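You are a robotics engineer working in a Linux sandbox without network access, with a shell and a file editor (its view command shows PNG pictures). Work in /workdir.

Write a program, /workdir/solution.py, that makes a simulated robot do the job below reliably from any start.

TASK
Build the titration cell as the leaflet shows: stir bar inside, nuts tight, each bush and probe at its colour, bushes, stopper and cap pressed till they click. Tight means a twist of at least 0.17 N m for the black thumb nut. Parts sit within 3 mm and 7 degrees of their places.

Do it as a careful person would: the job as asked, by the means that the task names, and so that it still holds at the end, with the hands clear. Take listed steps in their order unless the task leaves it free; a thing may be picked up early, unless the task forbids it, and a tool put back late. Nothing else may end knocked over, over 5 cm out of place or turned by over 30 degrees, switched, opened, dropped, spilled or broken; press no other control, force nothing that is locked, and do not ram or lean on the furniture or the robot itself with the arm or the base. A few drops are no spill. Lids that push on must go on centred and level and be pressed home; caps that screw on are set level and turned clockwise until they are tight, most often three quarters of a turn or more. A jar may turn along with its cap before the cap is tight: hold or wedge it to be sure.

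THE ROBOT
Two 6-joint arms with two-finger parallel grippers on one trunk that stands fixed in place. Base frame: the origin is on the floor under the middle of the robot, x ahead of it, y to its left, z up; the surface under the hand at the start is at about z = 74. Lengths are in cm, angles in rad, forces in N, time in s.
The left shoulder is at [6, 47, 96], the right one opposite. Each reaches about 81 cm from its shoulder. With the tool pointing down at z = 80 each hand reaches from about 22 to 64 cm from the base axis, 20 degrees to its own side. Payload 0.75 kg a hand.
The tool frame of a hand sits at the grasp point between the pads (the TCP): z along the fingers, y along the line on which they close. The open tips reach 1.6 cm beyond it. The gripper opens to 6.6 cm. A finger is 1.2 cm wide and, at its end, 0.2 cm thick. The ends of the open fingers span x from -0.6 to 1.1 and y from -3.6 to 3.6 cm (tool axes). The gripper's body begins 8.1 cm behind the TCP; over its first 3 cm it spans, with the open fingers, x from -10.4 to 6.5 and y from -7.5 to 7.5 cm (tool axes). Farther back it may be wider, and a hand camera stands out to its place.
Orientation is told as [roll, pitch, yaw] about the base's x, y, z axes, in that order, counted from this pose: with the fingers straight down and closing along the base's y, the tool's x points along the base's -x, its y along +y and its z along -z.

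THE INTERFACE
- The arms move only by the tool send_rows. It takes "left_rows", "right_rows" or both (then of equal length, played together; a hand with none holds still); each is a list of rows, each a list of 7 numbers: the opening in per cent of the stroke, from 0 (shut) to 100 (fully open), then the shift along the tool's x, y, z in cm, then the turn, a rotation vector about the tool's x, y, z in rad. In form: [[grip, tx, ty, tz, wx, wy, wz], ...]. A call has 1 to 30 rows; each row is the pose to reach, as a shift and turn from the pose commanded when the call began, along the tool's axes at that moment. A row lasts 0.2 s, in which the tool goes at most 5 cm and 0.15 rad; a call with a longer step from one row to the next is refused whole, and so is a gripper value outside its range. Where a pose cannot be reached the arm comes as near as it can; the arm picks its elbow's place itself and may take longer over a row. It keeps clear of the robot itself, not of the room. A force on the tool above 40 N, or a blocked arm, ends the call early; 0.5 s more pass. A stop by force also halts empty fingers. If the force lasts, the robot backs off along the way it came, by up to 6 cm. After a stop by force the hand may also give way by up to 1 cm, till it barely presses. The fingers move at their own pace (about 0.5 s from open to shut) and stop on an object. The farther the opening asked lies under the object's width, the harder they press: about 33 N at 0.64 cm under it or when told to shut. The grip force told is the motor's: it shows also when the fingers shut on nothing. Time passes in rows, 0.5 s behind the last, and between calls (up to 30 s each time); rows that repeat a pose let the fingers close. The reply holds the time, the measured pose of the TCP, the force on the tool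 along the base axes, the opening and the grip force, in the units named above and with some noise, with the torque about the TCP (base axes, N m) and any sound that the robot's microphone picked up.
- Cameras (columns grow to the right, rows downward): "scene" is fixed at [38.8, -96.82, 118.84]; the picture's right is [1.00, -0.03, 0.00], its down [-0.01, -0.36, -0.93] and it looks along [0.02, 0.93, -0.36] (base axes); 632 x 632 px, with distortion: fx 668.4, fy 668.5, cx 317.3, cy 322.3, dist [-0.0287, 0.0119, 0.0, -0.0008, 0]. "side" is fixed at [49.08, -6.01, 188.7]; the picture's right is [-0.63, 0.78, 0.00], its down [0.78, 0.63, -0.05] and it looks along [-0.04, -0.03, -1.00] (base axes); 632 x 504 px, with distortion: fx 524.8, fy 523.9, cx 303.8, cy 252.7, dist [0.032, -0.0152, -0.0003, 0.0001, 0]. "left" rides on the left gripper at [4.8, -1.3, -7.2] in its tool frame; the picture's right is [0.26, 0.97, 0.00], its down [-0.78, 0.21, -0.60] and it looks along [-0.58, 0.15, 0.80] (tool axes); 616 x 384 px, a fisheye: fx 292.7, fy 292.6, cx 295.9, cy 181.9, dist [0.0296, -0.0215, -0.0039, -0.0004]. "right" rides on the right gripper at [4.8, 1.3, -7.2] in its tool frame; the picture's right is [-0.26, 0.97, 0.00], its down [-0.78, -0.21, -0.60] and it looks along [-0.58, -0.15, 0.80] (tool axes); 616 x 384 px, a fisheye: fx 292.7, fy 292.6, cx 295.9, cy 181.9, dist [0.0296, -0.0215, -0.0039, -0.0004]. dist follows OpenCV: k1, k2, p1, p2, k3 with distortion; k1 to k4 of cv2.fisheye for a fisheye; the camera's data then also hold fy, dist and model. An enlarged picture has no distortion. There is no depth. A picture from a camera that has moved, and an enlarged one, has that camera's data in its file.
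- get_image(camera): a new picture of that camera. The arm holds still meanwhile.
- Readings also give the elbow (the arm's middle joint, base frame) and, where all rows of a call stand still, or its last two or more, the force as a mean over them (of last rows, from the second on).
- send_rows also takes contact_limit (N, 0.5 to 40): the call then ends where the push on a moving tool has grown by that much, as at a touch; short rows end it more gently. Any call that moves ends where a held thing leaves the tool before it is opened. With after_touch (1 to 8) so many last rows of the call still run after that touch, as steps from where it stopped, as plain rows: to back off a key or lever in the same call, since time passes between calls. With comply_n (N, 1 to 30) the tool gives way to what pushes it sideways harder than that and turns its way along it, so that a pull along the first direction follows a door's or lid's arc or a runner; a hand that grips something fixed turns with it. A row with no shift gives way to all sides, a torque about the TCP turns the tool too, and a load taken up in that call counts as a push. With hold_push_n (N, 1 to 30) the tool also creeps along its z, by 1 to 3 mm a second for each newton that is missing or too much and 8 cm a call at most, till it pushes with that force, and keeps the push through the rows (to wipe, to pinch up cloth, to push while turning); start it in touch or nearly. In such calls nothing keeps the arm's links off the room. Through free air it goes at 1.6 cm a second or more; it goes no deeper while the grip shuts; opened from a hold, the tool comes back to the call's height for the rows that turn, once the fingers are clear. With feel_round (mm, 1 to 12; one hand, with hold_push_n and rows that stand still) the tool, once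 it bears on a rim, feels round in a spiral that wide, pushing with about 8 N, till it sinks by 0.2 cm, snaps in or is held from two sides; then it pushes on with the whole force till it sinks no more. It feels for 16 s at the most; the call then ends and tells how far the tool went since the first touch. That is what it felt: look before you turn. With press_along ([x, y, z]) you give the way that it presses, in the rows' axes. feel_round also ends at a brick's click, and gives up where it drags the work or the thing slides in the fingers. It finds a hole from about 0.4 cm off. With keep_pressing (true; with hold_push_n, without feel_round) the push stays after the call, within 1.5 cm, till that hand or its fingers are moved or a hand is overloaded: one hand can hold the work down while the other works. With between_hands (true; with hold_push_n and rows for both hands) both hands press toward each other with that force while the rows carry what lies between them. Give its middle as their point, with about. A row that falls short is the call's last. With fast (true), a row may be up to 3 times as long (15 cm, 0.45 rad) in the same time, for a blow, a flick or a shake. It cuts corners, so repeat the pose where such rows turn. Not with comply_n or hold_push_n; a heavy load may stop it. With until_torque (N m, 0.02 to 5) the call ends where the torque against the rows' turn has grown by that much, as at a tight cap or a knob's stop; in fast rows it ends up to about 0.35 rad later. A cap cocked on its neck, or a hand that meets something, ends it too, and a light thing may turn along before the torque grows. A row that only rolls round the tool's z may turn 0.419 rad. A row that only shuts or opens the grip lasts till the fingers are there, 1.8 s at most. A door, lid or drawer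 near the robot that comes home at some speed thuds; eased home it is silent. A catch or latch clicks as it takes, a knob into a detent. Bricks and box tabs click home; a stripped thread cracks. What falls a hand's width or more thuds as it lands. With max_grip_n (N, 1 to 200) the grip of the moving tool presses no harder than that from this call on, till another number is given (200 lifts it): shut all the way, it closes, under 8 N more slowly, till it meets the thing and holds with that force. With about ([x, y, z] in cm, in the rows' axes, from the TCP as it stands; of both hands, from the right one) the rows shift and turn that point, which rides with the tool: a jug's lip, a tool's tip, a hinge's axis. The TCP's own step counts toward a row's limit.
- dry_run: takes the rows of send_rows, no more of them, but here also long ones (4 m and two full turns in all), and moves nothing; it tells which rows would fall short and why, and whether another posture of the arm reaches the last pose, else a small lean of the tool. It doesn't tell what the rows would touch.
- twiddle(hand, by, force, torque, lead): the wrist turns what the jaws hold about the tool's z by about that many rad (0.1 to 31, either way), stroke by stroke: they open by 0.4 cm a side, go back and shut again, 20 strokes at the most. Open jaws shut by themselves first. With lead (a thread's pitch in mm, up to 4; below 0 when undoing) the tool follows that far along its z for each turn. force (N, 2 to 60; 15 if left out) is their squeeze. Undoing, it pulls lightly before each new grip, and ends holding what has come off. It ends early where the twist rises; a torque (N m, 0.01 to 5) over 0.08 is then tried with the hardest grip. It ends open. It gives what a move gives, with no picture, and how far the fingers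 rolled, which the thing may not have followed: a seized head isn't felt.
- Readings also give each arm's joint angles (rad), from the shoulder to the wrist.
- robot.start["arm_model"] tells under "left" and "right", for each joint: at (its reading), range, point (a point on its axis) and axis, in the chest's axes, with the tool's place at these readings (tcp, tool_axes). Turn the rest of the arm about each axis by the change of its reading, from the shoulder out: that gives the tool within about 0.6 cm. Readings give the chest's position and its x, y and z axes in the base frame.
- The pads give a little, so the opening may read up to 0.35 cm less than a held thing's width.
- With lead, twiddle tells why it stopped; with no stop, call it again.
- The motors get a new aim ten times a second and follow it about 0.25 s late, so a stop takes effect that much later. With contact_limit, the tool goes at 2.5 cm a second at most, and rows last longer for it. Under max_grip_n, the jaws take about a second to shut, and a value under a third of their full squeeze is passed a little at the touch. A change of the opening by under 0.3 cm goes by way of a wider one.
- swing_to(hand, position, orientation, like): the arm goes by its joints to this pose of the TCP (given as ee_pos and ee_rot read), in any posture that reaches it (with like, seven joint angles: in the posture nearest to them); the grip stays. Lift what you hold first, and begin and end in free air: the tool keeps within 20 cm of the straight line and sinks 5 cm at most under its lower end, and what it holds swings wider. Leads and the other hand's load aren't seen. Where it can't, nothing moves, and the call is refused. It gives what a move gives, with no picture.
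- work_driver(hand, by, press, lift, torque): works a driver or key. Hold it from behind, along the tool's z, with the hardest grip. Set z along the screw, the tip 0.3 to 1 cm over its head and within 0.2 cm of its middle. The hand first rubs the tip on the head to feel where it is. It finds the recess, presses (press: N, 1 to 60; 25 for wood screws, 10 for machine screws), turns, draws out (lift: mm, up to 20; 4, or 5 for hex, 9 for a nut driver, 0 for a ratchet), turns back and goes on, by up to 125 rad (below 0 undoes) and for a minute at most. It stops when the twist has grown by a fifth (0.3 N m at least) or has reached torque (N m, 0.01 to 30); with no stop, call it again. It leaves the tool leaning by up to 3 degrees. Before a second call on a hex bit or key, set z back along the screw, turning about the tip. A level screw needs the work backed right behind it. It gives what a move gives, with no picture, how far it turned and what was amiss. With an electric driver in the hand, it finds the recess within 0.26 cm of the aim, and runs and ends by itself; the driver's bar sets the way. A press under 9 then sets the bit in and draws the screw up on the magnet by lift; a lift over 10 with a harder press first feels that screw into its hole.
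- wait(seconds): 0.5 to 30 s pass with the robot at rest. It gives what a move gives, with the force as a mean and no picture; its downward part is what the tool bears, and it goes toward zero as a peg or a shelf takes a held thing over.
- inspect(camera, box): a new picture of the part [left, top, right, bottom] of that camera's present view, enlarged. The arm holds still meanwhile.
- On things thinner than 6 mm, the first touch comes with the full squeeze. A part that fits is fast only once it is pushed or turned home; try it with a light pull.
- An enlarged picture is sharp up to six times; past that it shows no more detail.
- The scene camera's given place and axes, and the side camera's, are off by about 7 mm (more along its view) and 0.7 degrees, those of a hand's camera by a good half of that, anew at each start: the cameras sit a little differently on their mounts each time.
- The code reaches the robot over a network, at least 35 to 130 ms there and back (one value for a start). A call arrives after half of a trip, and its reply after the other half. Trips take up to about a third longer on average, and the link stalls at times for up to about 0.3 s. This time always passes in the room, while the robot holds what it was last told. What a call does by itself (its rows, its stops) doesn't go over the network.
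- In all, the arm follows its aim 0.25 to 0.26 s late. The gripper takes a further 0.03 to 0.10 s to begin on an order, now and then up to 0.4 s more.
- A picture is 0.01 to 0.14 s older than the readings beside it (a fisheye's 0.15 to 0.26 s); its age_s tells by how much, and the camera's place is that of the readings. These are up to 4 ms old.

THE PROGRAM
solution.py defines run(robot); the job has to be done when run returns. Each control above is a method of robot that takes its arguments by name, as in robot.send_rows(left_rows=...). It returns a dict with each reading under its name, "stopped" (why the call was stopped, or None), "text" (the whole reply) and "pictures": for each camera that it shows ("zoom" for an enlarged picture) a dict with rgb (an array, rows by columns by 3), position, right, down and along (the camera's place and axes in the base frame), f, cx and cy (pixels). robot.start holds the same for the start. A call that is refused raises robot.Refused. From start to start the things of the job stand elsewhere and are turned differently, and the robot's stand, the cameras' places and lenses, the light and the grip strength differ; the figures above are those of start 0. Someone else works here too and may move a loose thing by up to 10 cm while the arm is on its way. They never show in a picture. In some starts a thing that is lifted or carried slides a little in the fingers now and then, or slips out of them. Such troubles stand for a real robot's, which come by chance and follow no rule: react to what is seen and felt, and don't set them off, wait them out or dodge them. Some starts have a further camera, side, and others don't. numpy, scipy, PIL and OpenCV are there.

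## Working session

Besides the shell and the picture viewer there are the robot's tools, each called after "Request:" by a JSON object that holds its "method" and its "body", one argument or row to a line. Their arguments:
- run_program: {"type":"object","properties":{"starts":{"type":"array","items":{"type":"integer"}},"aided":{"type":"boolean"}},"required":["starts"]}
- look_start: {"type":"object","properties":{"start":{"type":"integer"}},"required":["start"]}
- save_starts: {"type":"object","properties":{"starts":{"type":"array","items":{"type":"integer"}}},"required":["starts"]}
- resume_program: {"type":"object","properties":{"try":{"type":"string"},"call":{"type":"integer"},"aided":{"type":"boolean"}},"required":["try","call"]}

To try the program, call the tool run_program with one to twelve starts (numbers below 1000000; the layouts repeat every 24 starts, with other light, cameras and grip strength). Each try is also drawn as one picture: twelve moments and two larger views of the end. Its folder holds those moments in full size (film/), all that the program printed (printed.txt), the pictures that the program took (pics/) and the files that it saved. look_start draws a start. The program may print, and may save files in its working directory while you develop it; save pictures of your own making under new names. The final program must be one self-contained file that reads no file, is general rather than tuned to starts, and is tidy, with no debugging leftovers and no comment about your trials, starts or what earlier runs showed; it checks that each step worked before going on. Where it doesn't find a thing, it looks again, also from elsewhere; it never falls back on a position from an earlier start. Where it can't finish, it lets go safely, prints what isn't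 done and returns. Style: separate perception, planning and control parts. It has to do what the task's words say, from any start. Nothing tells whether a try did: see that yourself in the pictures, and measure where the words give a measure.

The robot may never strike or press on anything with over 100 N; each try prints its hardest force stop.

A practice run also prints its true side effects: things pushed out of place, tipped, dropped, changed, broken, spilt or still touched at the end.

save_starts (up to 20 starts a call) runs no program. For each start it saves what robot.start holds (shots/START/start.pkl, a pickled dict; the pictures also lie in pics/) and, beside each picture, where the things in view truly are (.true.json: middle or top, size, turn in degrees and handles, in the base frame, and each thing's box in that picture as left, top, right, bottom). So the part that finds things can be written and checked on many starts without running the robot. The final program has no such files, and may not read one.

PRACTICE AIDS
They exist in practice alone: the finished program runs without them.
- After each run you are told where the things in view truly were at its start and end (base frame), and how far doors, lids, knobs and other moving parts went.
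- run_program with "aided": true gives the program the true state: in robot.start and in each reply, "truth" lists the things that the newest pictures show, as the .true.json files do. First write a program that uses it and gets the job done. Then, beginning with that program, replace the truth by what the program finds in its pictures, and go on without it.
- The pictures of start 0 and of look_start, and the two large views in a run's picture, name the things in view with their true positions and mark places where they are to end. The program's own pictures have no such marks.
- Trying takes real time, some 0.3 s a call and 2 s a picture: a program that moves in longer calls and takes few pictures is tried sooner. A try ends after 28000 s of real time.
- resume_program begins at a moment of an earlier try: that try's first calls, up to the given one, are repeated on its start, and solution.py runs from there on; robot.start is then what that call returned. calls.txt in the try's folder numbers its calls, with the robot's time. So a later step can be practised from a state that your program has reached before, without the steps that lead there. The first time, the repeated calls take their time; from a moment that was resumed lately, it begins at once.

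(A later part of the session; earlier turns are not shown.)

View /workdir/v/a.png

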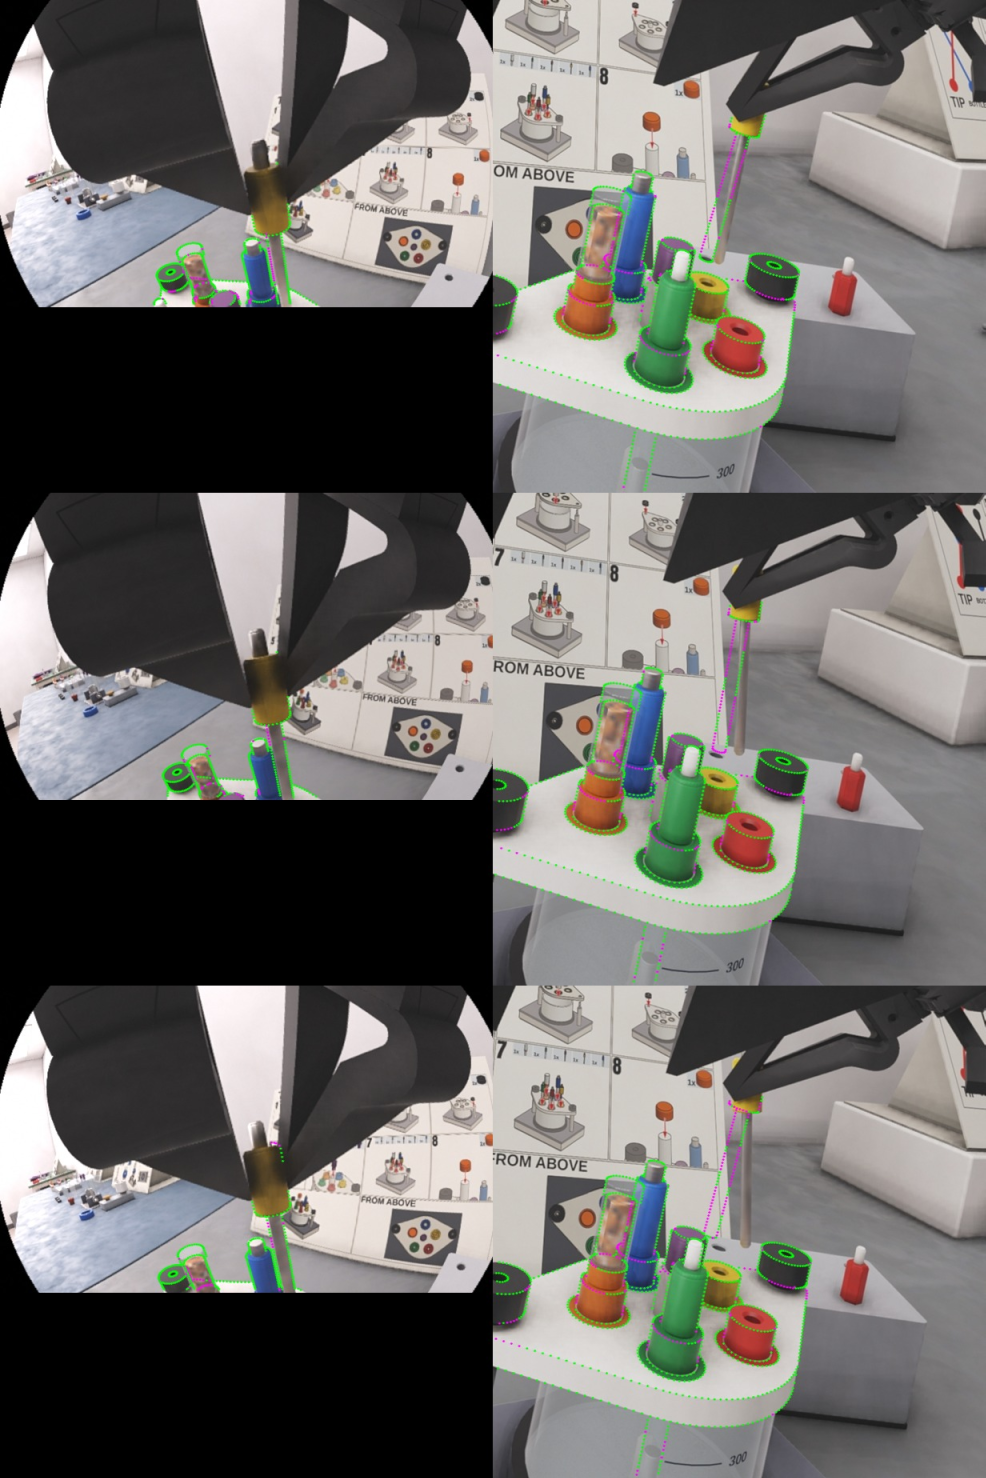

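```bash
cd /workdir; wc -l src/*; cat src/h_job.py
```

```text
   344 src/a_geometry.py
   246 src/b_things.py
    92 src/c_linkage.py
   329 src/d_vision.py
   385 src/e_perception.py
   303 src/f_planning.py
   221 src/g_control.py
   347 src/h_job.py
  2267 total
# ======================================================================================
# The job
# ======================================================================================

ATTEMPTS = 7
MOVES = 12                  # how many carries and looks one attempt at a part may take
STANDOFF = 2.5              # how far the fingers rise off a part that they have fitted
# Forces in N, downward and outward: rising, and then rocking to free what jams.
PRESSING = [(0.5, 0), (3, 0), (6, 0), (6, -3), (6, 3), (6, -6), (6, 6), (10, 0), (10, -4), (10, 4)]
LIGHT_GRIP, FIRM_GRIP = 6.0, 30.0           # N, to run a nut down and to tighten it
SNUG, TIGHT = 0.05, 0.28                    # N m; the reading holds up to 0.1 of joint friction


class Job:
    """Builds the cell, part by part."""

    def __init__(self, robot):
        self.link = Link(robot)
        self.arms = self.link.arms
        self.world = World()
        self.sight = Sight(self.link, self.arms, self.world)
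        self.planner = Planner(self.arms, self.world)
        self.leg = None         # the leg last begun
        self.latches_due = 0    # the count of latches once the part at hand is fast
        self.undone = {part.name: "is not in place" for part in self.world.parts}

    def run(self):
        try:
            self.persist(self.explore)
            self.assemble()
        except Trouble as trouble:
            print(f"Giving up: {trouble}")
        self.withdraw()
        for name, fault in self.undone.items():
            print(f"Not done: the {name} {fault}")

    def assemble(self):
        for step in self.world.steps:
            for part in self.planner.in_order(step):
                if part.fitted:
                    continue
                self.latches_due = self.link.latches + part.kind.clicks
                self.persist(self.fit, part)
                if part.kind.thread:
                    self.undone[part.name] = "is not tight"
                    self.persist(self.tighten, part)
                if self.link.latches < self.latches_due:
                    self.undone[part.name] = "was not heard to click"
                else:
                    del self.undone[part.name]
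                debug("snap", self, part.name)

    def persist(self, action, *arguments):
        """Does an action, and takes it up again from where things stand after each trouble."""
        patience = ATTEMPTS
        while True:
            try:
                return action(*arguments)
            except Trouble as trouble:
                debug("say", "TROUBLE", trouble)
                self.take_stock()
                patience -= ATTEMPTS / 2 if isinstance(trouble, Loss) else 1
                if patience <= 0:
                    raise

    def take_stock(self):
        """Lets things come to rest, and notes what the hands have lost."""
        self.link("wait", seconds=1.5)
        for arm in self.arms:
            if arm.load and not arm.holds(arm.load):
                arm.load.lose(arm.tool(PAD))
                arm.load = None
            elif not arm.load and arm.opening == 0.0:
                arm.open_to(arm.width + RELEASE_PLAY)

    def withdraw(self):
        """Puts back what a hand still holds, and takes both hands clear."""
        for arm in self.arms:
            try:
                if arm.load:
                    self.set_down(arm, self.leg.start.pose, self.leg.start.rise)
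                if self.world.cell.pose:
                    self.stand_by(arm)
            except Trouble as trouble:
                print(f"The {arm.side} hand is not clear: {trouble}")

    # Getting about

    def travel(self, arm, goal):
        """Takes an arm, over all that stands in its way, to a posture in free air."""
        for rise, over in self.planner.swings(arm, goal):
            if np.abs(rise - arm.q).max() > 0.01:
                arm.glide(arm.bias @ arm.linkage.tool(rise))
            if arm.swing(over):
                arm.glide(arm.linkage.tool(goal))
                return
        raise Trouble(f"the {arm.side} arm finds no way")

    def stand_by(self, arm):
        watching = self.planner.watching(arm)
        if np.linalg.norm(arm.tool.p - arm.linkage.tool(watching).p) > 2.0:
            self.travel(arm, watching)

    def reach(self, arm, tool):
        """Takes an arm to a tool pose, once the other one looks on."""
        self.stand_by(arm.other)
        twist = np.abs(arm.tool.twist_to(tool))
        if max(twist[:2]) > 1.5 or max(twist[3:]) > 0.2:
            self.travel(arm, arm.linkage.solve(tool.p, tool.R))
        elif twist[2] > 1.0:
            arm.glide(arm.tool.raised(tool.p[2] - arm.tool.p[2]))

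    # Looking

    def look_from(self, arm, postures):
        views = []
        for posture in postures:
            self.travel(arm, posture)
            if arm.opening < STROKE:
                arm.open_to(STROKE)
            views.append(self.sight.take(arm))
        return views

    def explore(self):
        """Finds the cell, calibrates both arms on it, and finds the parts."""
        self.find_cell()
        views = []
        for arm in self.arms:
            self.stand_by(arm.other)
            own = self.look_from(arm, self.planner.tour(arm))
            self.sight.calibration.learn(arm, own)
            if self.sight.calibration.count(arm) < 3:
                raise Trouble(f"the {arm.side} hand's camera does not show the cell")
            views += own
        debug("explored", self, views)
        self.sight.survey([placed(view) for view in views])
        debug("snap", self, "survey")
        for part in self.world.parts:
            if part.pose is None:
                self.find(part)

    def find_cell(self):
        if self.sight.find_cell(self.sight.take_scene(), 0.012):
            return
        for arm in self.arms:
            if self.sight.find_cell(self.look_from(arm, [self.planner.overview(arm)])[0], 0.05):
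                return
        raise Loss("the cell is nowhere to be seen")

    def find(self, part):
        """Looks for a part near where it last was, and then all over the table."""
        for place in self.planner.haunts(part):
            arm = min(self.arms, key=lambda arm: flat_distance(arm.linkage.shoulder, place))
            self.stand_by(arm.other)
            views = self.look_from(arm, self.planner.round_trip(arm, place))
            self.sight.retrieve(part, views, place)
            debug("found", self, part, views)
            if part.pose:
                return
        raise Loss(f"the {part.name} is nowhere to be seen")

    def gauge(self, arm, part):
        if not self.sight.gauge(arm, part):
            if arm.load is not part and not part.fitted:
                part.lose(part.middle)
            raise Trouble(f"the {part.name} does not show at its seat")

    # Carrying

    def fit(self, part):
        """Brings a part to its own place, by way of other places if it has to."""
        for _ in range(MOVES):
            if any(arm.load for arm in self.arms):
                self.deliver(self.leg)
            elif part.pose is None:
                self.find(part)
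            elif not part.is_started:
                self.pick(part)
            elif part.kind is BAR or self.secure(self.leg):
                part.fitted = True
                return
        raise Trouble(f"the {part.name} gets no nearer to its place")

    def pick(self, part):
        legs = self.planner.route(part)
        if not legs:
            part.lose(part.middle)
            raise Trouble(f"there is no way to bring the {part.name} to its place")
        leg = self.leg = legs[0]
        arm = leg.arm
        debug("say", "leg", part.name, [(l.arm.side, round(np.degrees(np.pi - l.pick.tilt)), round(l.cost, 1)) for l in legs])
        self.reach(arm, leg.pick.raised(HOVER))
        arm.open_to(part.kind.width + PICK_PLAY)
        if not self.sight.spot(arm, part):
            part.lose(part.middle)
            raise Trouble(f"the {part.name} is not where it was")
        part.tried.append(leg.pick)
        self.grasp(arm, part, leg.hold)
        part.tried.pop()
        arm.glide(arm.tool.raised(leg.start.rise))

    def grasp(self, arm, part, hold):
        """Comes down on a part from over it, and takes it in a given hold."""
        tool = part.pose @ hold.inverse()
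        arm.glide(tool.raised(max(arm.tool.p[2] - tool.p[2] - 1.0, 1.0)), tool)
        arm.settle(tool, PAD, spread((0.13, 0.13, 0.15), 0.03))
        arm.shut()
        debug("grip", arm.width, hold.twist_to(arm.tool.inverse() @ part.pose))
        if not arm.holds(part):
            part.lose(part.middle)
            raise Trouble(f"the fingers missed the {part.name}")
        hold = arm.tool.inverse() @ part.pose
        arm.load, arm.hold = part, hold.shifted(-hold(part.kind.mark) * [0, 1, 0])

    def release(self, arm, rise):
        """Lets go of the load without pulling at it, and rises."""
        part = arm.load
        arm.press(arm.q, *PRESSING[0])
        part.pose, arm.load = arm.tool @ arm.hold, None
        arm.open_to(part.kind.width + RELEASE_PLAY)
        arm.glide(arm.tool.raised(rise))

    def set_down(self, arm, pose, rise, sink=0.2):
        part, tool = arm.load, pose @ arm.hold.inverse()
        self.reach(arm, tool.raised(rise))
        arm.glide(tool.raised(-sink), pace=1.0)
        self.release(arm, rise)
        part.pose = pose

    def deliver(self, leg):
        """Takes the load to the end of a leg, and lets go of it there."""
        arm, part = leg.arm, leg.arm.load
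        if not leg.end.is_last:
            self.set_down(arm, leg.goal, leg.end.rise)
        elif part.kind is BAR:
            self.set_down(arm, leg.goal, leg.end.rise, sink=0.0)
            part.lose(part.home.p)
        else:
            self.reach(arm, (leg.goal @ arm.hold.inverse()).raised(leg.end.rise))
            self.gauge(arm, part)
            self.enter(arm)
            self.push_home(arm)

    # Fitting

    def secure(self, leg):
        """Checks a part in its seat, and presses it anew till it is seen and heard to be home."""
        arm, part = leg.arm, leg.end.part
        self.reach(arm, (part.pose @ leg.hold.inverse()).raised(STANDOFF))
        for presses_left in reversed(range(4)):
            self.gauge(arm, part)
            debug("say", "  at", part.home_for(part.pose).twist_to(part.pose)[:5], part.is_down, self.link.latches - self.latches_due)
            if part.is_down and (self.link.latches >= self.latches_due or not presses_left):
                part.pose = part.pose if part.host is self.world.cell else part.home_for(part.pose)
                return True
            if not part.is_started:
                return False
            if presses_left:
                arm.open_to(part.kind.width + RELEASE_PLAY)
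                self.grasp(arm, part, leg.hold)
                self.push_home(arm)
        raise Trouble(f"the {part.name} does not go home")

    def enter(self, arm):
        """Starts the load into its seat; the shoulder alone takes it over the last of the way."""
        kind, tip = arm.load.kind, arm.hold.p
        mouth = arm.line_to(arm.over_seat(kind.entry), 9.0)[-1]
        lift = np.eye(6)[1] / arm.linkage.jacobian(mouth, arm.linkage.tool(mouth)(tip))[2, 1]
        poise = arm.bias @ arm.linkage.tool(mouth + 0.4 * lift)
        arm.glide(poise)
        arm.settle(poise, tip, spread((0.06, 0.06, 0.25), (0.02, 0.02, 0.008 if kind is LID else 0.1)), 6)
        down = arm.q - lift * (arm.height - kind.entry + 0.2)
        arm.track([(arm.q + down) / 2, down])
        debug("enter", self, arm)
        for depth in (0.8, 1.4):
            arm.glide(arm.over_seat(kind.entry - depth), pace=0.3)
            debug("enter", self, arm)
            if arm.height < kind.entry - 0.35:
                return
        raise Trouble(f"the {arm.load.name} does not go into its seat")

    def push_home(self, arm):
        """Takes the load down its seat in stages, presses it till it is home, and lets go."""
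        kind = arm.load.kind
        for height in np.arange(kind.thread + 0.1, arm.height - 0.3, 1.6)[::-1]:
            arm.glide(arm.over_seat(height), pace=0.5)
            debug("enter", self, arm)
            if arm.height > height + 1.0:
                break
        else:
            seated = arm.line_to(arm.over_seat(kind.thread), 9.0)[-1]
            for force, outward in PRESSING:
                arm.press(seated, force, outward)
                debug("enter", self, arm)
                if self.link.latches >= self.latches_due and (
                        kind.clicks or arm.height < kind.thread + 0.1 or force > 5):
                    break
        self.release(arm, STANDOFF)

    def tighten(self, nut):
        arm, tools = self.planner.stroke(nut)
        self.run_down(arm, nut, tools)
        middle = len(tools) // 2
        tools = tools[max(middle - 6, 0):middle + 7]
        self.straddle(arm, nut, tools[0])
        arm.shut(FIRM_GRIP)
        twists = []
        for first in range(1, len(tools), 2):
            moved = arm.glide(*tools[first:first + 2], may_stop=True)
            twists.append(arm.torque[2])
            if not moved or sum(twist > TIGHT for twist in twists) > 1:
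                break
        debug("say", "  twists", np.array(twists))
        arm.open_to(NUT.width + 1.0)
        arm.glide(arm.tool.raised(3.0))
        if max(twists) <= TIGHT:
            raise Trouble(f"the {nut.name} is not tight")
        nut.pose = nut.home

    def straddle(self, arm, nut, tool):
        """Lowers the open fingers round a nut; tool is their pose for when the nut is home."""
        self.reach(arm, tool.raised(3.0))
        arm.open_to(NUT.width + 1.0)
        self.gauge(arm, nut)
        height = max(nut.height_of(nut.pose), 0.0)
        arm.glide(tool.raised(height + 2.0), tool.raised(height))
        return height

    def run_down(self, arm, nut, tools):
        """Turns a nut with a light grip, stroke by stroke, till it is snug."""
        height = self.straddle(arm, nut, tools[0])
        gain = THREAD_PITCH * STROKE_STEP * (len(tools) - 1) / (2 * np.pi)
        for left in np.arange(height, -0.1, -gain):
            poses = [tool.raised(max(left, 0.0)) for tool in tools]
            arm.shut(LIGHT_GRIP)
            turned = arm.glide(*poses[1:], may_stop=True, until_torque=SNUG)
            arm.open_to(NUT.width + 1.0)
            if not turned:
                break
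            arm.glide(*poses[-2::-1])
        debug("say", "  run down", height, left, turned, arm.side, len(tools))
        nut.pose = nut.home.raised(max(left, 0.0))
        arm.glide(arm.tool.raised(3.0))


def run(robot):
    Job(robot).run()
```

```bash
cd /workdir; cat src/g_control.py; cat src/b_things.py
```

```text
# ======================================================================================
# Control: moving an arm with soft, sticking joints
# ======================================================================================

# How far a joint's aim leads its angle while that falls and while it rises: a fixed part
# in rad, and a part for each N m of the arm's weight on the joint.
LEAD_FALLING = np.array([[-0.7, -2.8, -8.2, -4.8, -6.4, -5.0], [0, -4.6, -2.5, -19, 0, 0]]) * 1e-3
LEAD_RISING = np.array([[0.7, -2.0, 12.6, 4.8, 6.7, 5.0], [0, -0.5, -3.4, -19, -14, 0]]) * 1e-3
STIFFNESS = np.array([43.0, 250.0, 230.0, 20.0, 50.0, 10.0])     # N m per rad
LANDING_NOISE = np.array([1.5, 2.5, 3.0, 2.5, 2.5, 2.5]) * 1e-3
LEAST_STEP = 4e-4


class Trouble(Exception):
    """Something went wrong that the step at hand cannot mend by itself."""


class Refusal(Trouble):
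    """The robot would not do what it was asked."""


class Loss(Trouble):
    """A thing is nowhere to be seen."""


class Link:
    """Passes calls to the robot, hands the readings to the arms and counts the clicks heard."""

    def __init__(self, robot):
        self.robot, self.start, self.latches = robot, robot.start, 0
        self.arms = [Arm(self, "left"), Arm(self, "right")]
        self.arms[0].other, self.arms[1].other = self.arms[::-1]

    def __call__(self, control, **arguments):
        try:
            reply = getattr(self.robot, control)(**arguments)
        except self.robot.Refused as refusal:
            raise Refusal(str(refusal)) from refusal
        for arm in self.arms:
            if f"{arm.side}_ee_pos" in reply:
                arm.note(reply)
        heard = str(reply.get("heard"))
        self.latches += heard.count("snap") + heard.count("click") - heard.count("pop")
        return reply


class Arm:
    """One arm. reading and aim are the robot's joint angles, q the true ones."""

    def __init__(self, link, side):
        start = link.start
        self.link, self.side = link, side
        self.signs = np.array([-1, 1, 1, -1, 1, -1]) if side == "left" else np.ones(6)
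        self.linkage = Linkage(np.add(start["chest position"], start["arm_model"][side]["point"][1]))
        self.offsets, self.bias = np.zeros(6), Pose()
        self.trim = np.zeros((2, 6))
        self.other, self.load, self.hold = None, None, None
        self.note(start)
        self.aim, self.opening = self.reading, STROKE
        self.told_mount = self.linkage.tool(self.reading).inverse() @ View(start["pictures"][side]).told
        self.mount = self.told_mount

    def note(self, reply):
        def told(name):
            return np.array(reply[f"{self.side}_{name}"], float)

        tool = Pose(told("ee_pos"), Rotation.from_euler("xyz", told("ee_rot")).as_matrix() @ HAND_DOWN)
        angles = np.delete(told("joint angles"), 2) * self.signs
        self.reading = self.linkage.approach(angles, tool, ORIGIN, spread(0.01, 1e-3), 1e-3)
        self.width, self.torque = float(told("gripper_width")), told("wrist_torque")
        self.force = told("ft_force")

    def holds(self, part):
        return abs(self.width + 0.1 - part.kind.width) < 0.4

    def take_up(self, reply, aim, may_stop=False):
        """Checks the reply to a move toward an aim; False if the move was cut short."""
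        self.aim = self.reading if reply["stopped"] else aim
        if self.load and not self.holds(self.load):
            raise Trouble(f"the {self.load.name} has slipped")
        if reply["stopped"] and not may_stop:
            raise Trouble(reply["stopped"])
        return not reply["stopped"]

    @property
    def q(self):
        return self.reading + self.offsets

    @property
    def tool(self):
        return self.bias @ self.linkage.tool(self.q)

    @property
    def camera(self):
        return self.tool @ self.mount

    @property
    def height(self):
        """How far the load is over its seat."""
        return self.load.height_of(self.tool @ self.hold)

    def over_seat(self, height):
        """The tool pose that holds the load a height over its seat."""
        home = self.load.home_for(self.tool @ self.hold)
        return home.shifted(home.axis * height) @ self.hold.inverse()

    def camera_at(self, reading):
        return self.linkage.tool(reading + self.offsets) @ self.mount

    def bodies(self):
        return [body.at(self.bias @ body.pose)
                for body in self.linkage.bodies(self.q, self.width, self.side)]

    def leads(self, q):
        """How far the aims lead the joints while these fall and while they rise."""
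        load = np.array([np.ones(6), self.linkage.weight_torques(q)])
        return (np.array([LEAD_FALLING, LEAD_RISING]) * load).sum(1) + self.trim

    def aim_for(self, q, step):
        """The aim that brings each joint to q by a step, or leaves it at rest."""
        falling, rising = self.leads(q)
        share = (1 + np.sign(step) * (np.abs(step) > LEAST_STEP)) / 2
        return q - self.offsets + falling + share * (rising - falling)

    def send(self, aims, may_stop=False, **options):
        """Plays joint aims as rows; False if the robot cut them short."""
        rows, last = [], self.aim
        for aim in aims:
            twist = self.linkage.tool(last).twist_to(self.linkage.tool(aim))
            count = int(max(np.linalg.norm(twist[:3]) / 4.0, np.linalg.norm(twist[3:]) / 0.145)) + 1
            rows += list(np.linspace(last, aim, count + 1)[1:])
            last = aim
        for first in range(0, len(rows), 30):
            origin = self.linkage.tool(self.aim).inverse()
            steps = [origin @ self.linkage.tool(aim) for aim in rows[first:first + 30]]
            grip = 100 * self.opening / STROKE
            table = [[float(value) for value in (grip, *step.p, *rot_log(step.R))] for step in steps]
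            reply = self.link("send_rows", **{f"{self.side}_rows": table}, **options)
            if not self.take_up(reply, rows[first:first + 30][-1], may_stop):
                return False
        return True

    def track(self, path, **options):
        """Follows true joint angles and comes to rest at the last."""
        aims = [self.aim_for(q, q - before) for before, q in zip([self.q, *path], path)]
        return self.send(aims + aims[-1:], **options)

    def swing(self, q, splits=2):
        """Goes to true joint angles through free air, in parts if need be; False if refused."""
        aim = self.aim_for(q, q - self.q)
        tool = self.linkage.tool(aim)
        try:
            reply = self.link(
                "swing_to", hand=self.side, position=tool.p.tolist(),
                orientation=Rotation.from_matrix(tool.R @ HAND_DOWN).as_euler("xyz").tolist(),
                like=np.insert(aim * self.signs, 2, 0.0).tolist())
        except Refusal:
            return splits > 0 and all(self.swing(stop, splits - 1) for stop in ((self.q + q) / 2, q))
        self.bias = Pose()
        return self.take_up(reply, aim)

    def line_to(self, goal, pace, q=None):
        """Joint angles along a straight line to a tool pose, pace cm apart."""
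        goal, path = self.bias.inverse() @ goal, [self.q if q is None else q]
        start = self.linkage.tool(path[0])
        twist = start.twist_to(goal)
        count = int(max(np.linalg.norm(twist[:3]) / pace, np.linalg.norm(twist[3:]) / 0.135)) + 1
        for share in np.arange(1, count + 1) / count:
            tool = self.linkage.within_reach(start.toward(goal, share))
            path.append(self.linkage.approach(path[-1], tool, ORIGIN, spread(0.005, 0.002), 0.1))
        return path[1:]

    def glide(self, *goals, pace=2.0, **options):
        path = []
        for goal in goals:
            path += self.line_to(goal, pace, path[-1] if path else None)
        return self.track(path, **options)

    def step_to(self, goal, point, tolerance):
        """The step of those joints that bring a point of the tool surest to its goal.

        Each joint that moves lands a little off, so the others are better left at rest.
        """
        at = self.tool @ Pose(point)
        miss = at.twist_to(goal @ Pose(point)) / tolerance
        jacobian = self.linkage.jacobian(self.q, self.bias.inverse()(at.p)) / tolerance[:, None]
        best = (np.inf, None)
        for moving in grid(*[(0, 1)] * 6)[1:]:
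            columns = jacobian * moving
            step = np.linalg.solve(columns.T @ columns + np.eye(6) / 0.1 ** 2, columns.T @ miss)
            risk = ((columns @ step - miss) ** 2).sum() + ((columns * LANDING_NOISE) ** 2).sum()
            best = min(best, (risk, step), key=lambda option: option[0])
        return best[1], np.linalg.norm(miss)

    def settle(self, goal, point, tolerance, tries=5):
        """Trims the tool, in free air, till a point of it is within a tolerance of its goal."""
        for _ in range(tries):
            step, miss = self.step_to(goal, point, np.array(tolerance))
            debug("settle", miss, (self.tool @ Pose(point)).twist_to(goal @ Pose(point)), step)
            if miss < 1.0:
                return True
            start, target = self.q, self.q + step
            self.track([target])
            for sense, trim in zip((-1, 1), self.trim):
                trim += 0.5 * np.clip(target - self.q, -0.008, 0.008) * (sense * step > LEAST_STEP)
        return False

    def press(self, q, force, outward=0.0):
        """Bears down and outward through the load with forces, in N, without leaving a posture."""
        jacobian = self.linkage.jacobian(q, self.linkage.tool(q)(self.hold.p))
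        torques = rot_z(q[0]) @ [outward, 0.0, -force] @ jacobian[:3] / 100
        aim = self.aim_for(q, np.sign(torques)) + torques / STIFFNESS
        self.send([(self.aim + aim) / 2, aim, aim])

    def open_to(self, width):
        self.opening = min(width, STROKE)
        self.send([self.aim])

    def shut(self, force=200.0):
        self.opening = 0.0
        self.send([self.aim], max_grip_n=force)
# ======================================================================================
# The things of the job, and the gripper
# ======================================================================================

TABLE = 74.0

LIGHT = np.full(3, 1 / 3)
DARK = -LIGHT
EITHER = np.full(3, 9.0)
SLATE = np.array([-0.7, -1.3, 2.0])
HUE = {"red": np.array([1.0, -0.5, -0.5]), "green": np.array([-0.8, 1.0, -0.2]),
       "blue": np.array([-0.8, -0.2, 1.0]), "yellow": np.array([0.5, 0.5, -1.0]),
       "orange": np.array([1.0, 0.0, -1.0]), "purple": np.array([1.0, -2.0, 1.0])}

# The cell and its lid: x runs to the rear, y to the left; the origin lies under the middle.
STUDS = np.array([[1.4, 7.8], [1.4, -7.8]])
PORTS = {colour: 3.3 * rot_z(k * 2 * np.pi / 5)[:2, 0]
         for k, colour in enumerate(["blue", "orange", "green", "red", "yellow"])}
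PLATE_TOP, VESSEL_FLOOR, POST_TOP, STUD_TOP = 3.4, 3.85, 10.0, 12.15
VESSEL_RADIUS = 4.63
LID_TOP, BOSS_TOP = 1.0, 3.0
SPIGOT, BUSH_TOP, STEM = 1.0, 2.2, 1.4
RACK_TOP = 6.8
THREAD_PITCH = 0.1


def rod(radius, z0, z1, chamfer=0.0):
    return [(radius, z0), (radius, z1 - chamfer)] + [(radius - chamfer, z1)] * (chamfer > 0)


def cell_shape():
    shape = Shape(0.4)
    shape.prism(rectangle(6.52, 9.53), PLATE_TOP - 0.4, PLATE_TOP, SLATE, rims=(ORIGIN, None))
    shape.prism(rectangle(6.15, 9.12), 0.0, PLATE_TOP - 0.4, ORIGIN, rims=(DARK, None))
    shape.lathe([(5.6, PLATE_TOP), (5.6, PLATE_TOP + 1.02)], DARK, solid=False)
    shape.solids.append(slab(circle(5.6, 32), PLATE_TOP, VESSEL_FLOOR))
    shape.rim(5.0, POST_TOP + 0.03, (0, 1), (1, 0), LIGHT, LIGHT)
    shape.paint(VESSEL_RADIUS, POST_TOP + 0.03, DARK)
    inner, outer = circle(VESSEL_RADIUS, 16), circle(5.1, 16)
    shape.glass = [slab(np.vstack([inner[[k - 1, k]], outer[[k - 1, k]]]), PLATE_TOP, POST_TOP)
                   for k in range(16)]
    shape.spacing = 0.25
    for at in STUDS:
        shape.lathe([(0.635, PLATE_TOP), (0.635, POST_TOP)], EITHER, at, top=LIGHT)
        shape.lathe(rod(0.29, POST_TOP, STUD_TOP + 0.05, 0.1), EITHER, at, ends=(False, True))
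    return shape.finished()


def lid_shape():
    shape = Shape(0.3)
    rim = outline(np.vstack([circle(5.4, 72), *(circle(1.3, 24, at) for at in STUDS)]))
    shape.prism(rim, 0.0, LID_TOP, LIGHT, top=LIGHT)
    shape.spacing = 0.2
    for colour, at in PORTS.items():
        shape.paint(1.32, LID_TOP, HUE[colour], at)
        shape.paint(1.02, LID_TOP, -HUE[colour], at)
    shape.lathe([(0.9, LID_TOP), (0.9, BOSS_TOP)], EITHER, top=LIGHT, ends=(False, True))
    return shape.finished()


def stack(*sections):
    """A turned part; each section is a profile with its contrast."""
    shape = Shape(0.15)
    for k, (profile, look) in enumerate(sections):
        below = sections[k - 1][0][-1][0] if k else 0.0
        above = sections[k + 1][0][0][0] if k + 1 < len(sections) else 0.0
        shape.lathe(profile, look, top=LIGHT, ends=(below < profile[0][0], above < profile[-1][0]))
    return shape.finished()


def laid(shape):
    """How a turned part lies on its side: on the face of its hull under its middle."""
    corners = shape.hull.corners
    side = np.c_[np.hypot(corners[:, 0], corners[:, 1]), corners[:, 2]]
    planes = ConvexHull(np.vstack([side, side * [-1, 1]])).equations
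    planes = planes[planes[:, 0] > 0.9]
    bulk = np.array([ConvexHull(solid.corners).volume for solid in shape.solids])
    weight = bulk @ [solid.middle[2] for solid in shape.solids] / bulk.sum()
    out, along, offset = planes[np.argmax(planes[:, 1] * weight + planes[:, 2])]
    return Pose([0, 0, -offset], rot_y(np.pi / 2 + np.arctan2(along, out)))


@dataclass(eq=False)
class Kind:
    """A sort of part. Its origin is the middle of the end that goes in first; z is its axis."""
    shape: Shape
    colour: str
    band: tuple                 # the stretch of its axis within which the fingertips hold it
    width: float                # its width there
    entry: float = 0.0          # its way from the first touch to its seat
    sides: int = 0              # how many turns about its axis look alike; 0 for a round part
    clicks: bool = False
    thread: float = 0.0         # the last stretch of that way, which has to be screwed down
    stands: bool = True         # whether it can stand on the table
    rests: dict = field(default_factory=dict)

    def __post_init__(self):
        self.length = self.shape.hull.corners[:, 2].max()
        self.mark = UP * np.mean(self.band)
        if self.stands:
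            self.rests["upright"] = Pose()
        if self.sides != 1:
            self.rests["lying"] = laid(self.shape)
        if self.stands and self.sides != 1:
            self.rests["overturned"] = Pose(UP * self.length, rot_y(np.pi))


def bush_kind(colour):
    shape = stack((rod(0.77, 0, SPIGOT), HUE[colour]), (rod(0.99, SPIGOT, BUSH_TOP), HUE[colour]))
    return Kind(shape, colour, (SPIGOT + 0.55, BUSH_TOP), 1.98, SPIGOT, clicks=True)


def probe_kind(colour, shaft, shaft_radius, radius, body, pin, pin_radius, sides=0):
    top = shaft + body
    shape = stack((rod(shaft_radius, 0, shaft), EITHER))
    if sides:
        shape.prism(circle(radius, sides), shaft, top - 0.1, HUE[colour])
    else:
        shape.lathe(rod(radius, shaft, top, 0.1), HUE[colour])
    shape.lathe(rod(pin_radius, top, top + pin, 0.07), EITHER, ends=(False, True)).finished()
    return Kind(shape, colour, (shaft + 0.6, top - 0.1), 2 * radius, shaft, sides, stands=False,
                rests={"racked": Pose(UP * (RACK_TOP - shaft))})


def tube_kind(shaft=3.2):
    shape = stack((rod(0.5, 0, shaft), EITHER), (rod(0.8, shaft, shaft + 0.8), HUE["orange"]))
    shape.lathe(rod(0.66, shaft + 1.0, shaft + 3.5), HUE["orange"], ends=(False, True), solid=False)
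    shape.lathe(rod(0.8, shaft + 3.5, shaft + 4.2), EITHER, ends=(False, True), solid=False)
    shape.glass.append(slab(circle(0.8, 16), shaft + 0.8, shaft + 4.2))
    return Kind(shape.finished(), "orange", (shaft + 0.6, shaft + 4.0), 1.6, shaft, stands=False,
                rests={"racked": Pose(UP * (RACK_TOP - shaft))})


CELL = cell_shape()
BLOCK = Shape(0.2).prism(rectangle(2.0, 2.0, rounding=0.3), 0.0, 2.2, EITHER, top=EITHER)
BLOCK.paint(0.5, 2.2, DARK).finished()
SOCKET = Shape(solids=[slab(circle(2.5, 8), 0.0, RACK_TOP)])
LID = Kind(lid_shape(), "white", (LID_TOP + 0.5, BOSS_TOP), 1.8, STUD_TOP - POST_TOP, sides=1)
BAR = Kind(Shape(0.15).lathe([(0.28, 0), (0.46, 0.22), (0.46, 3.18), (0.28, 3.4)], LIGHT).finished(),
           "white", (0.3, 3.1), 0.9, stands=False)
NUT = Kind(stack((rod(0.72, 0, 0.4), DARK), (rod(1.24, 0.4, 1.5), DARK)).paint(0.34, 1.5, DARK),
           "black", (0.5, 1.5), 2.5, STUD_TOP - POST_TOP - LID_TOP, thread=0.62)
STOPPER = Kind(stack((rod(0.51, 0, STEM), EITHER), (rod(0.79, STEM, 3.0, 0.13), HUE["purple"])),
               "purple", (STEM + 0.55, 2.9), 1.6, STEM, clicks=True)
CAP = Kind(stack((rod(1.1, 0, 1.3, 0.09), HUE["orange"])), "orange", (0.45, 1.3), 2.2, 0.8, clicks=True)
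BUSHES = {colour: bush_kind(colour) for colour in PORTS}
PROBES = {"blue": probe_kind("blue", 6.2, 0.5, 0.75, 3.4, 0.8, 0.45),
          "yellow": probe_kind("yellow", 6.2, 0.3, 0.7, 2.4, 1.0, 0.3),
          "green": probe_kind("green", 6.2, 0.4, 0.7, 2.4, 1.0, 0.3),
          "red": probe_kind("red", 5.8, 0.3, 0.7, 2.4, 1.0, 0.3, sides=6),
          "orange": tube_kind()}


class Part(Body):
    """A loose part, and the seat on another body where it belongs."""

    def __init__(self, name, kind, host, seat):
        super().__init__(name, kind.shape)
        self.kind, self.host, self.seat = kind, host, Pose(seat)
        self.fitted, self.last_seen = False, None
        self.tried = []         # the tool poses in which the fingers have missed it

    def lose(self, near):
        self.pose, self.last_seen = None, near

    @property
    def home(self):
        return self.host.pose @ self.seat

    def home_for(self, pose):
        """Of the poses in which it sits right, the one nearest to a pose."""
        home, sides = self.home, self.kind.sides
        spin = (home.inverse() @ pose.turned(rot_between(pose.axis, home.axis), pose.p)).yaw
        return home.spun(spin - wrap(spin * sides) / sides if sides else spin)

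    def height_of(self, pose):
        """How far over its seat it is at a pose."""
        return self.home.inverse()(pose.p)[2]

    @property
    def is_started(self):
        """Whether it stands in the mouth of its seat, or deeper."""
        local = self.home.inverse() @ self.pose
        if self.kind is BAR:
            middle = local(BAR.mark)
            return np.hypot(*middle[:2]) < VESSEL_RADIUS and middle[2] < 1.0
        mouth = local(UP * (self.kind.entry - local.p[2]))
        return (local.p[2] < self.kind.entry - 0.1 and local.tilt < 0.2
                and np.hypot(*mouth[:2]) < 0.3)

    @property
    def is_down(self):
        """Whether it sits as deep in its seat as pushing takes it."""
        corners = self.shape.hull.corners
        rise = (self.home.inverse() @ self.pose)(corners)[:, 2] - corners[:, 2]
        return self.is_started and rise.max() < self.kind.thread + 0.18


def parts_list(cell):
    """The parts, grouped by the leaflet's steps and in their order."""
    bar = Part("stir bar", BAR, cell, UP * VESSEL_FLOOR)
    lid = Part("lid", LID, cell, UP * POST_TOP)
    nuts = [Part(f"{side} thumb nut", NUT, cell, [*at, POST_TOP + LID_TOP])
            for side, at in zip(("left", "right"), STUDS)]
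    bushes = {colour: Part(f"{colour} bush", kind, lid, [*PORTS[colour], LID_TOP - SPIGOT])
              for colour, kind in BUSHES.items()}
    stopper = Part("stopper", STOPPER, lid, UP * (BOSS_TOP - STEM))
    probes = {colour: Part(f"{colour} probe", kind, bushes[colour], UP * (BUSH_TOP - kind.entry))
              for colour, kind in PROBES.items()}
    cap = Part("cap", CAP, probes["orange"], UP * (PROBES["orange"].length - CAP.entry))
    return [[bar], [lid], nuts, list(bushes.values()), [stopper], list(probes.values()), [cap]]


# The gripper, in tool axes.
STROKE = 6.6
FINGERTIP = np.array([0.38, 0.0, 1.63])
PAD = np.array([FINGERTIP[0], 0.0, 0.75])
FINGER_TIP = np.array([[0.87, 0.22], [-0.11, 0.22], [-0.11, 0.0], [0.87, 0.0]])
FINGER_BASE = np.array([[1.8, 2.5], [-1.67, 2.5], [-1.67, 0.38], [1.8, 0.38]])
FINGER_BASE_Z = -3.3
PALM = Shape(solids=[slab(rectangle(3.4, 7.5), -11.1, -8.1),
                     slab(rectangle(1.8, 2.5, (4.8, 0)), -10.0, -7.0),
                     slab(rectangle(2.7, 2.3, (-7.7, 0)), -12.5, -8.1),
                     slab(rectangle(4.5, 3.3, (-2.0, 0)), -15.0, -10.0),
                     slab(circle(3.6, 8), -22.5, -11.0)], halo=0.5)
BENCH = Body("bench", Shape(solids=[slab(rectangle(3.0, 60.0, (15.5, 0)), 80.0, 83.6),
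                                    *(slab(circle(7.5, 8, (6, y)), 83.0, 99.0) for y in (-47, 47))]),
             Pose())
FOREARM = Shape(solids=[slab(circle(3.4, 8), -2.0, 31.0)], halo=0.5)


@lru_cache(maxsize=None)
def finger_shape(width):
    """Both fingers, open by width."""
    shape = Shape(0.12, halo=0.1)
    for side in (1, -1):
        base, tip = (((corners + [0, width / 2]) * [1, side])[::side]
                     for corners in (FINGER_BASE, FINGER_TIP))
        shape.loft(at_height(base, FINGER_BASE_Z), at_height(tip, FINGERTIP[2]), DARK,
                   rims=(ORIGIN, None))
        shape.solids.append(Solid([(sign * x, side * (y + width / 2), z) for sign in (-1, 1)
                                   for x, y1, z in ((1.9, 2.5, FINGER_BASE_Z), (2.9, 3.0, -4.6),
                                                    (2.9, 3.0, -5.6), (2.2, 3.0, -8.1))
                                   for y in (0.3, y1)]))
    shape.edges = shape.edges[shape.edges[:, 0, 2] > -1.8]
    return shape.finished()
```

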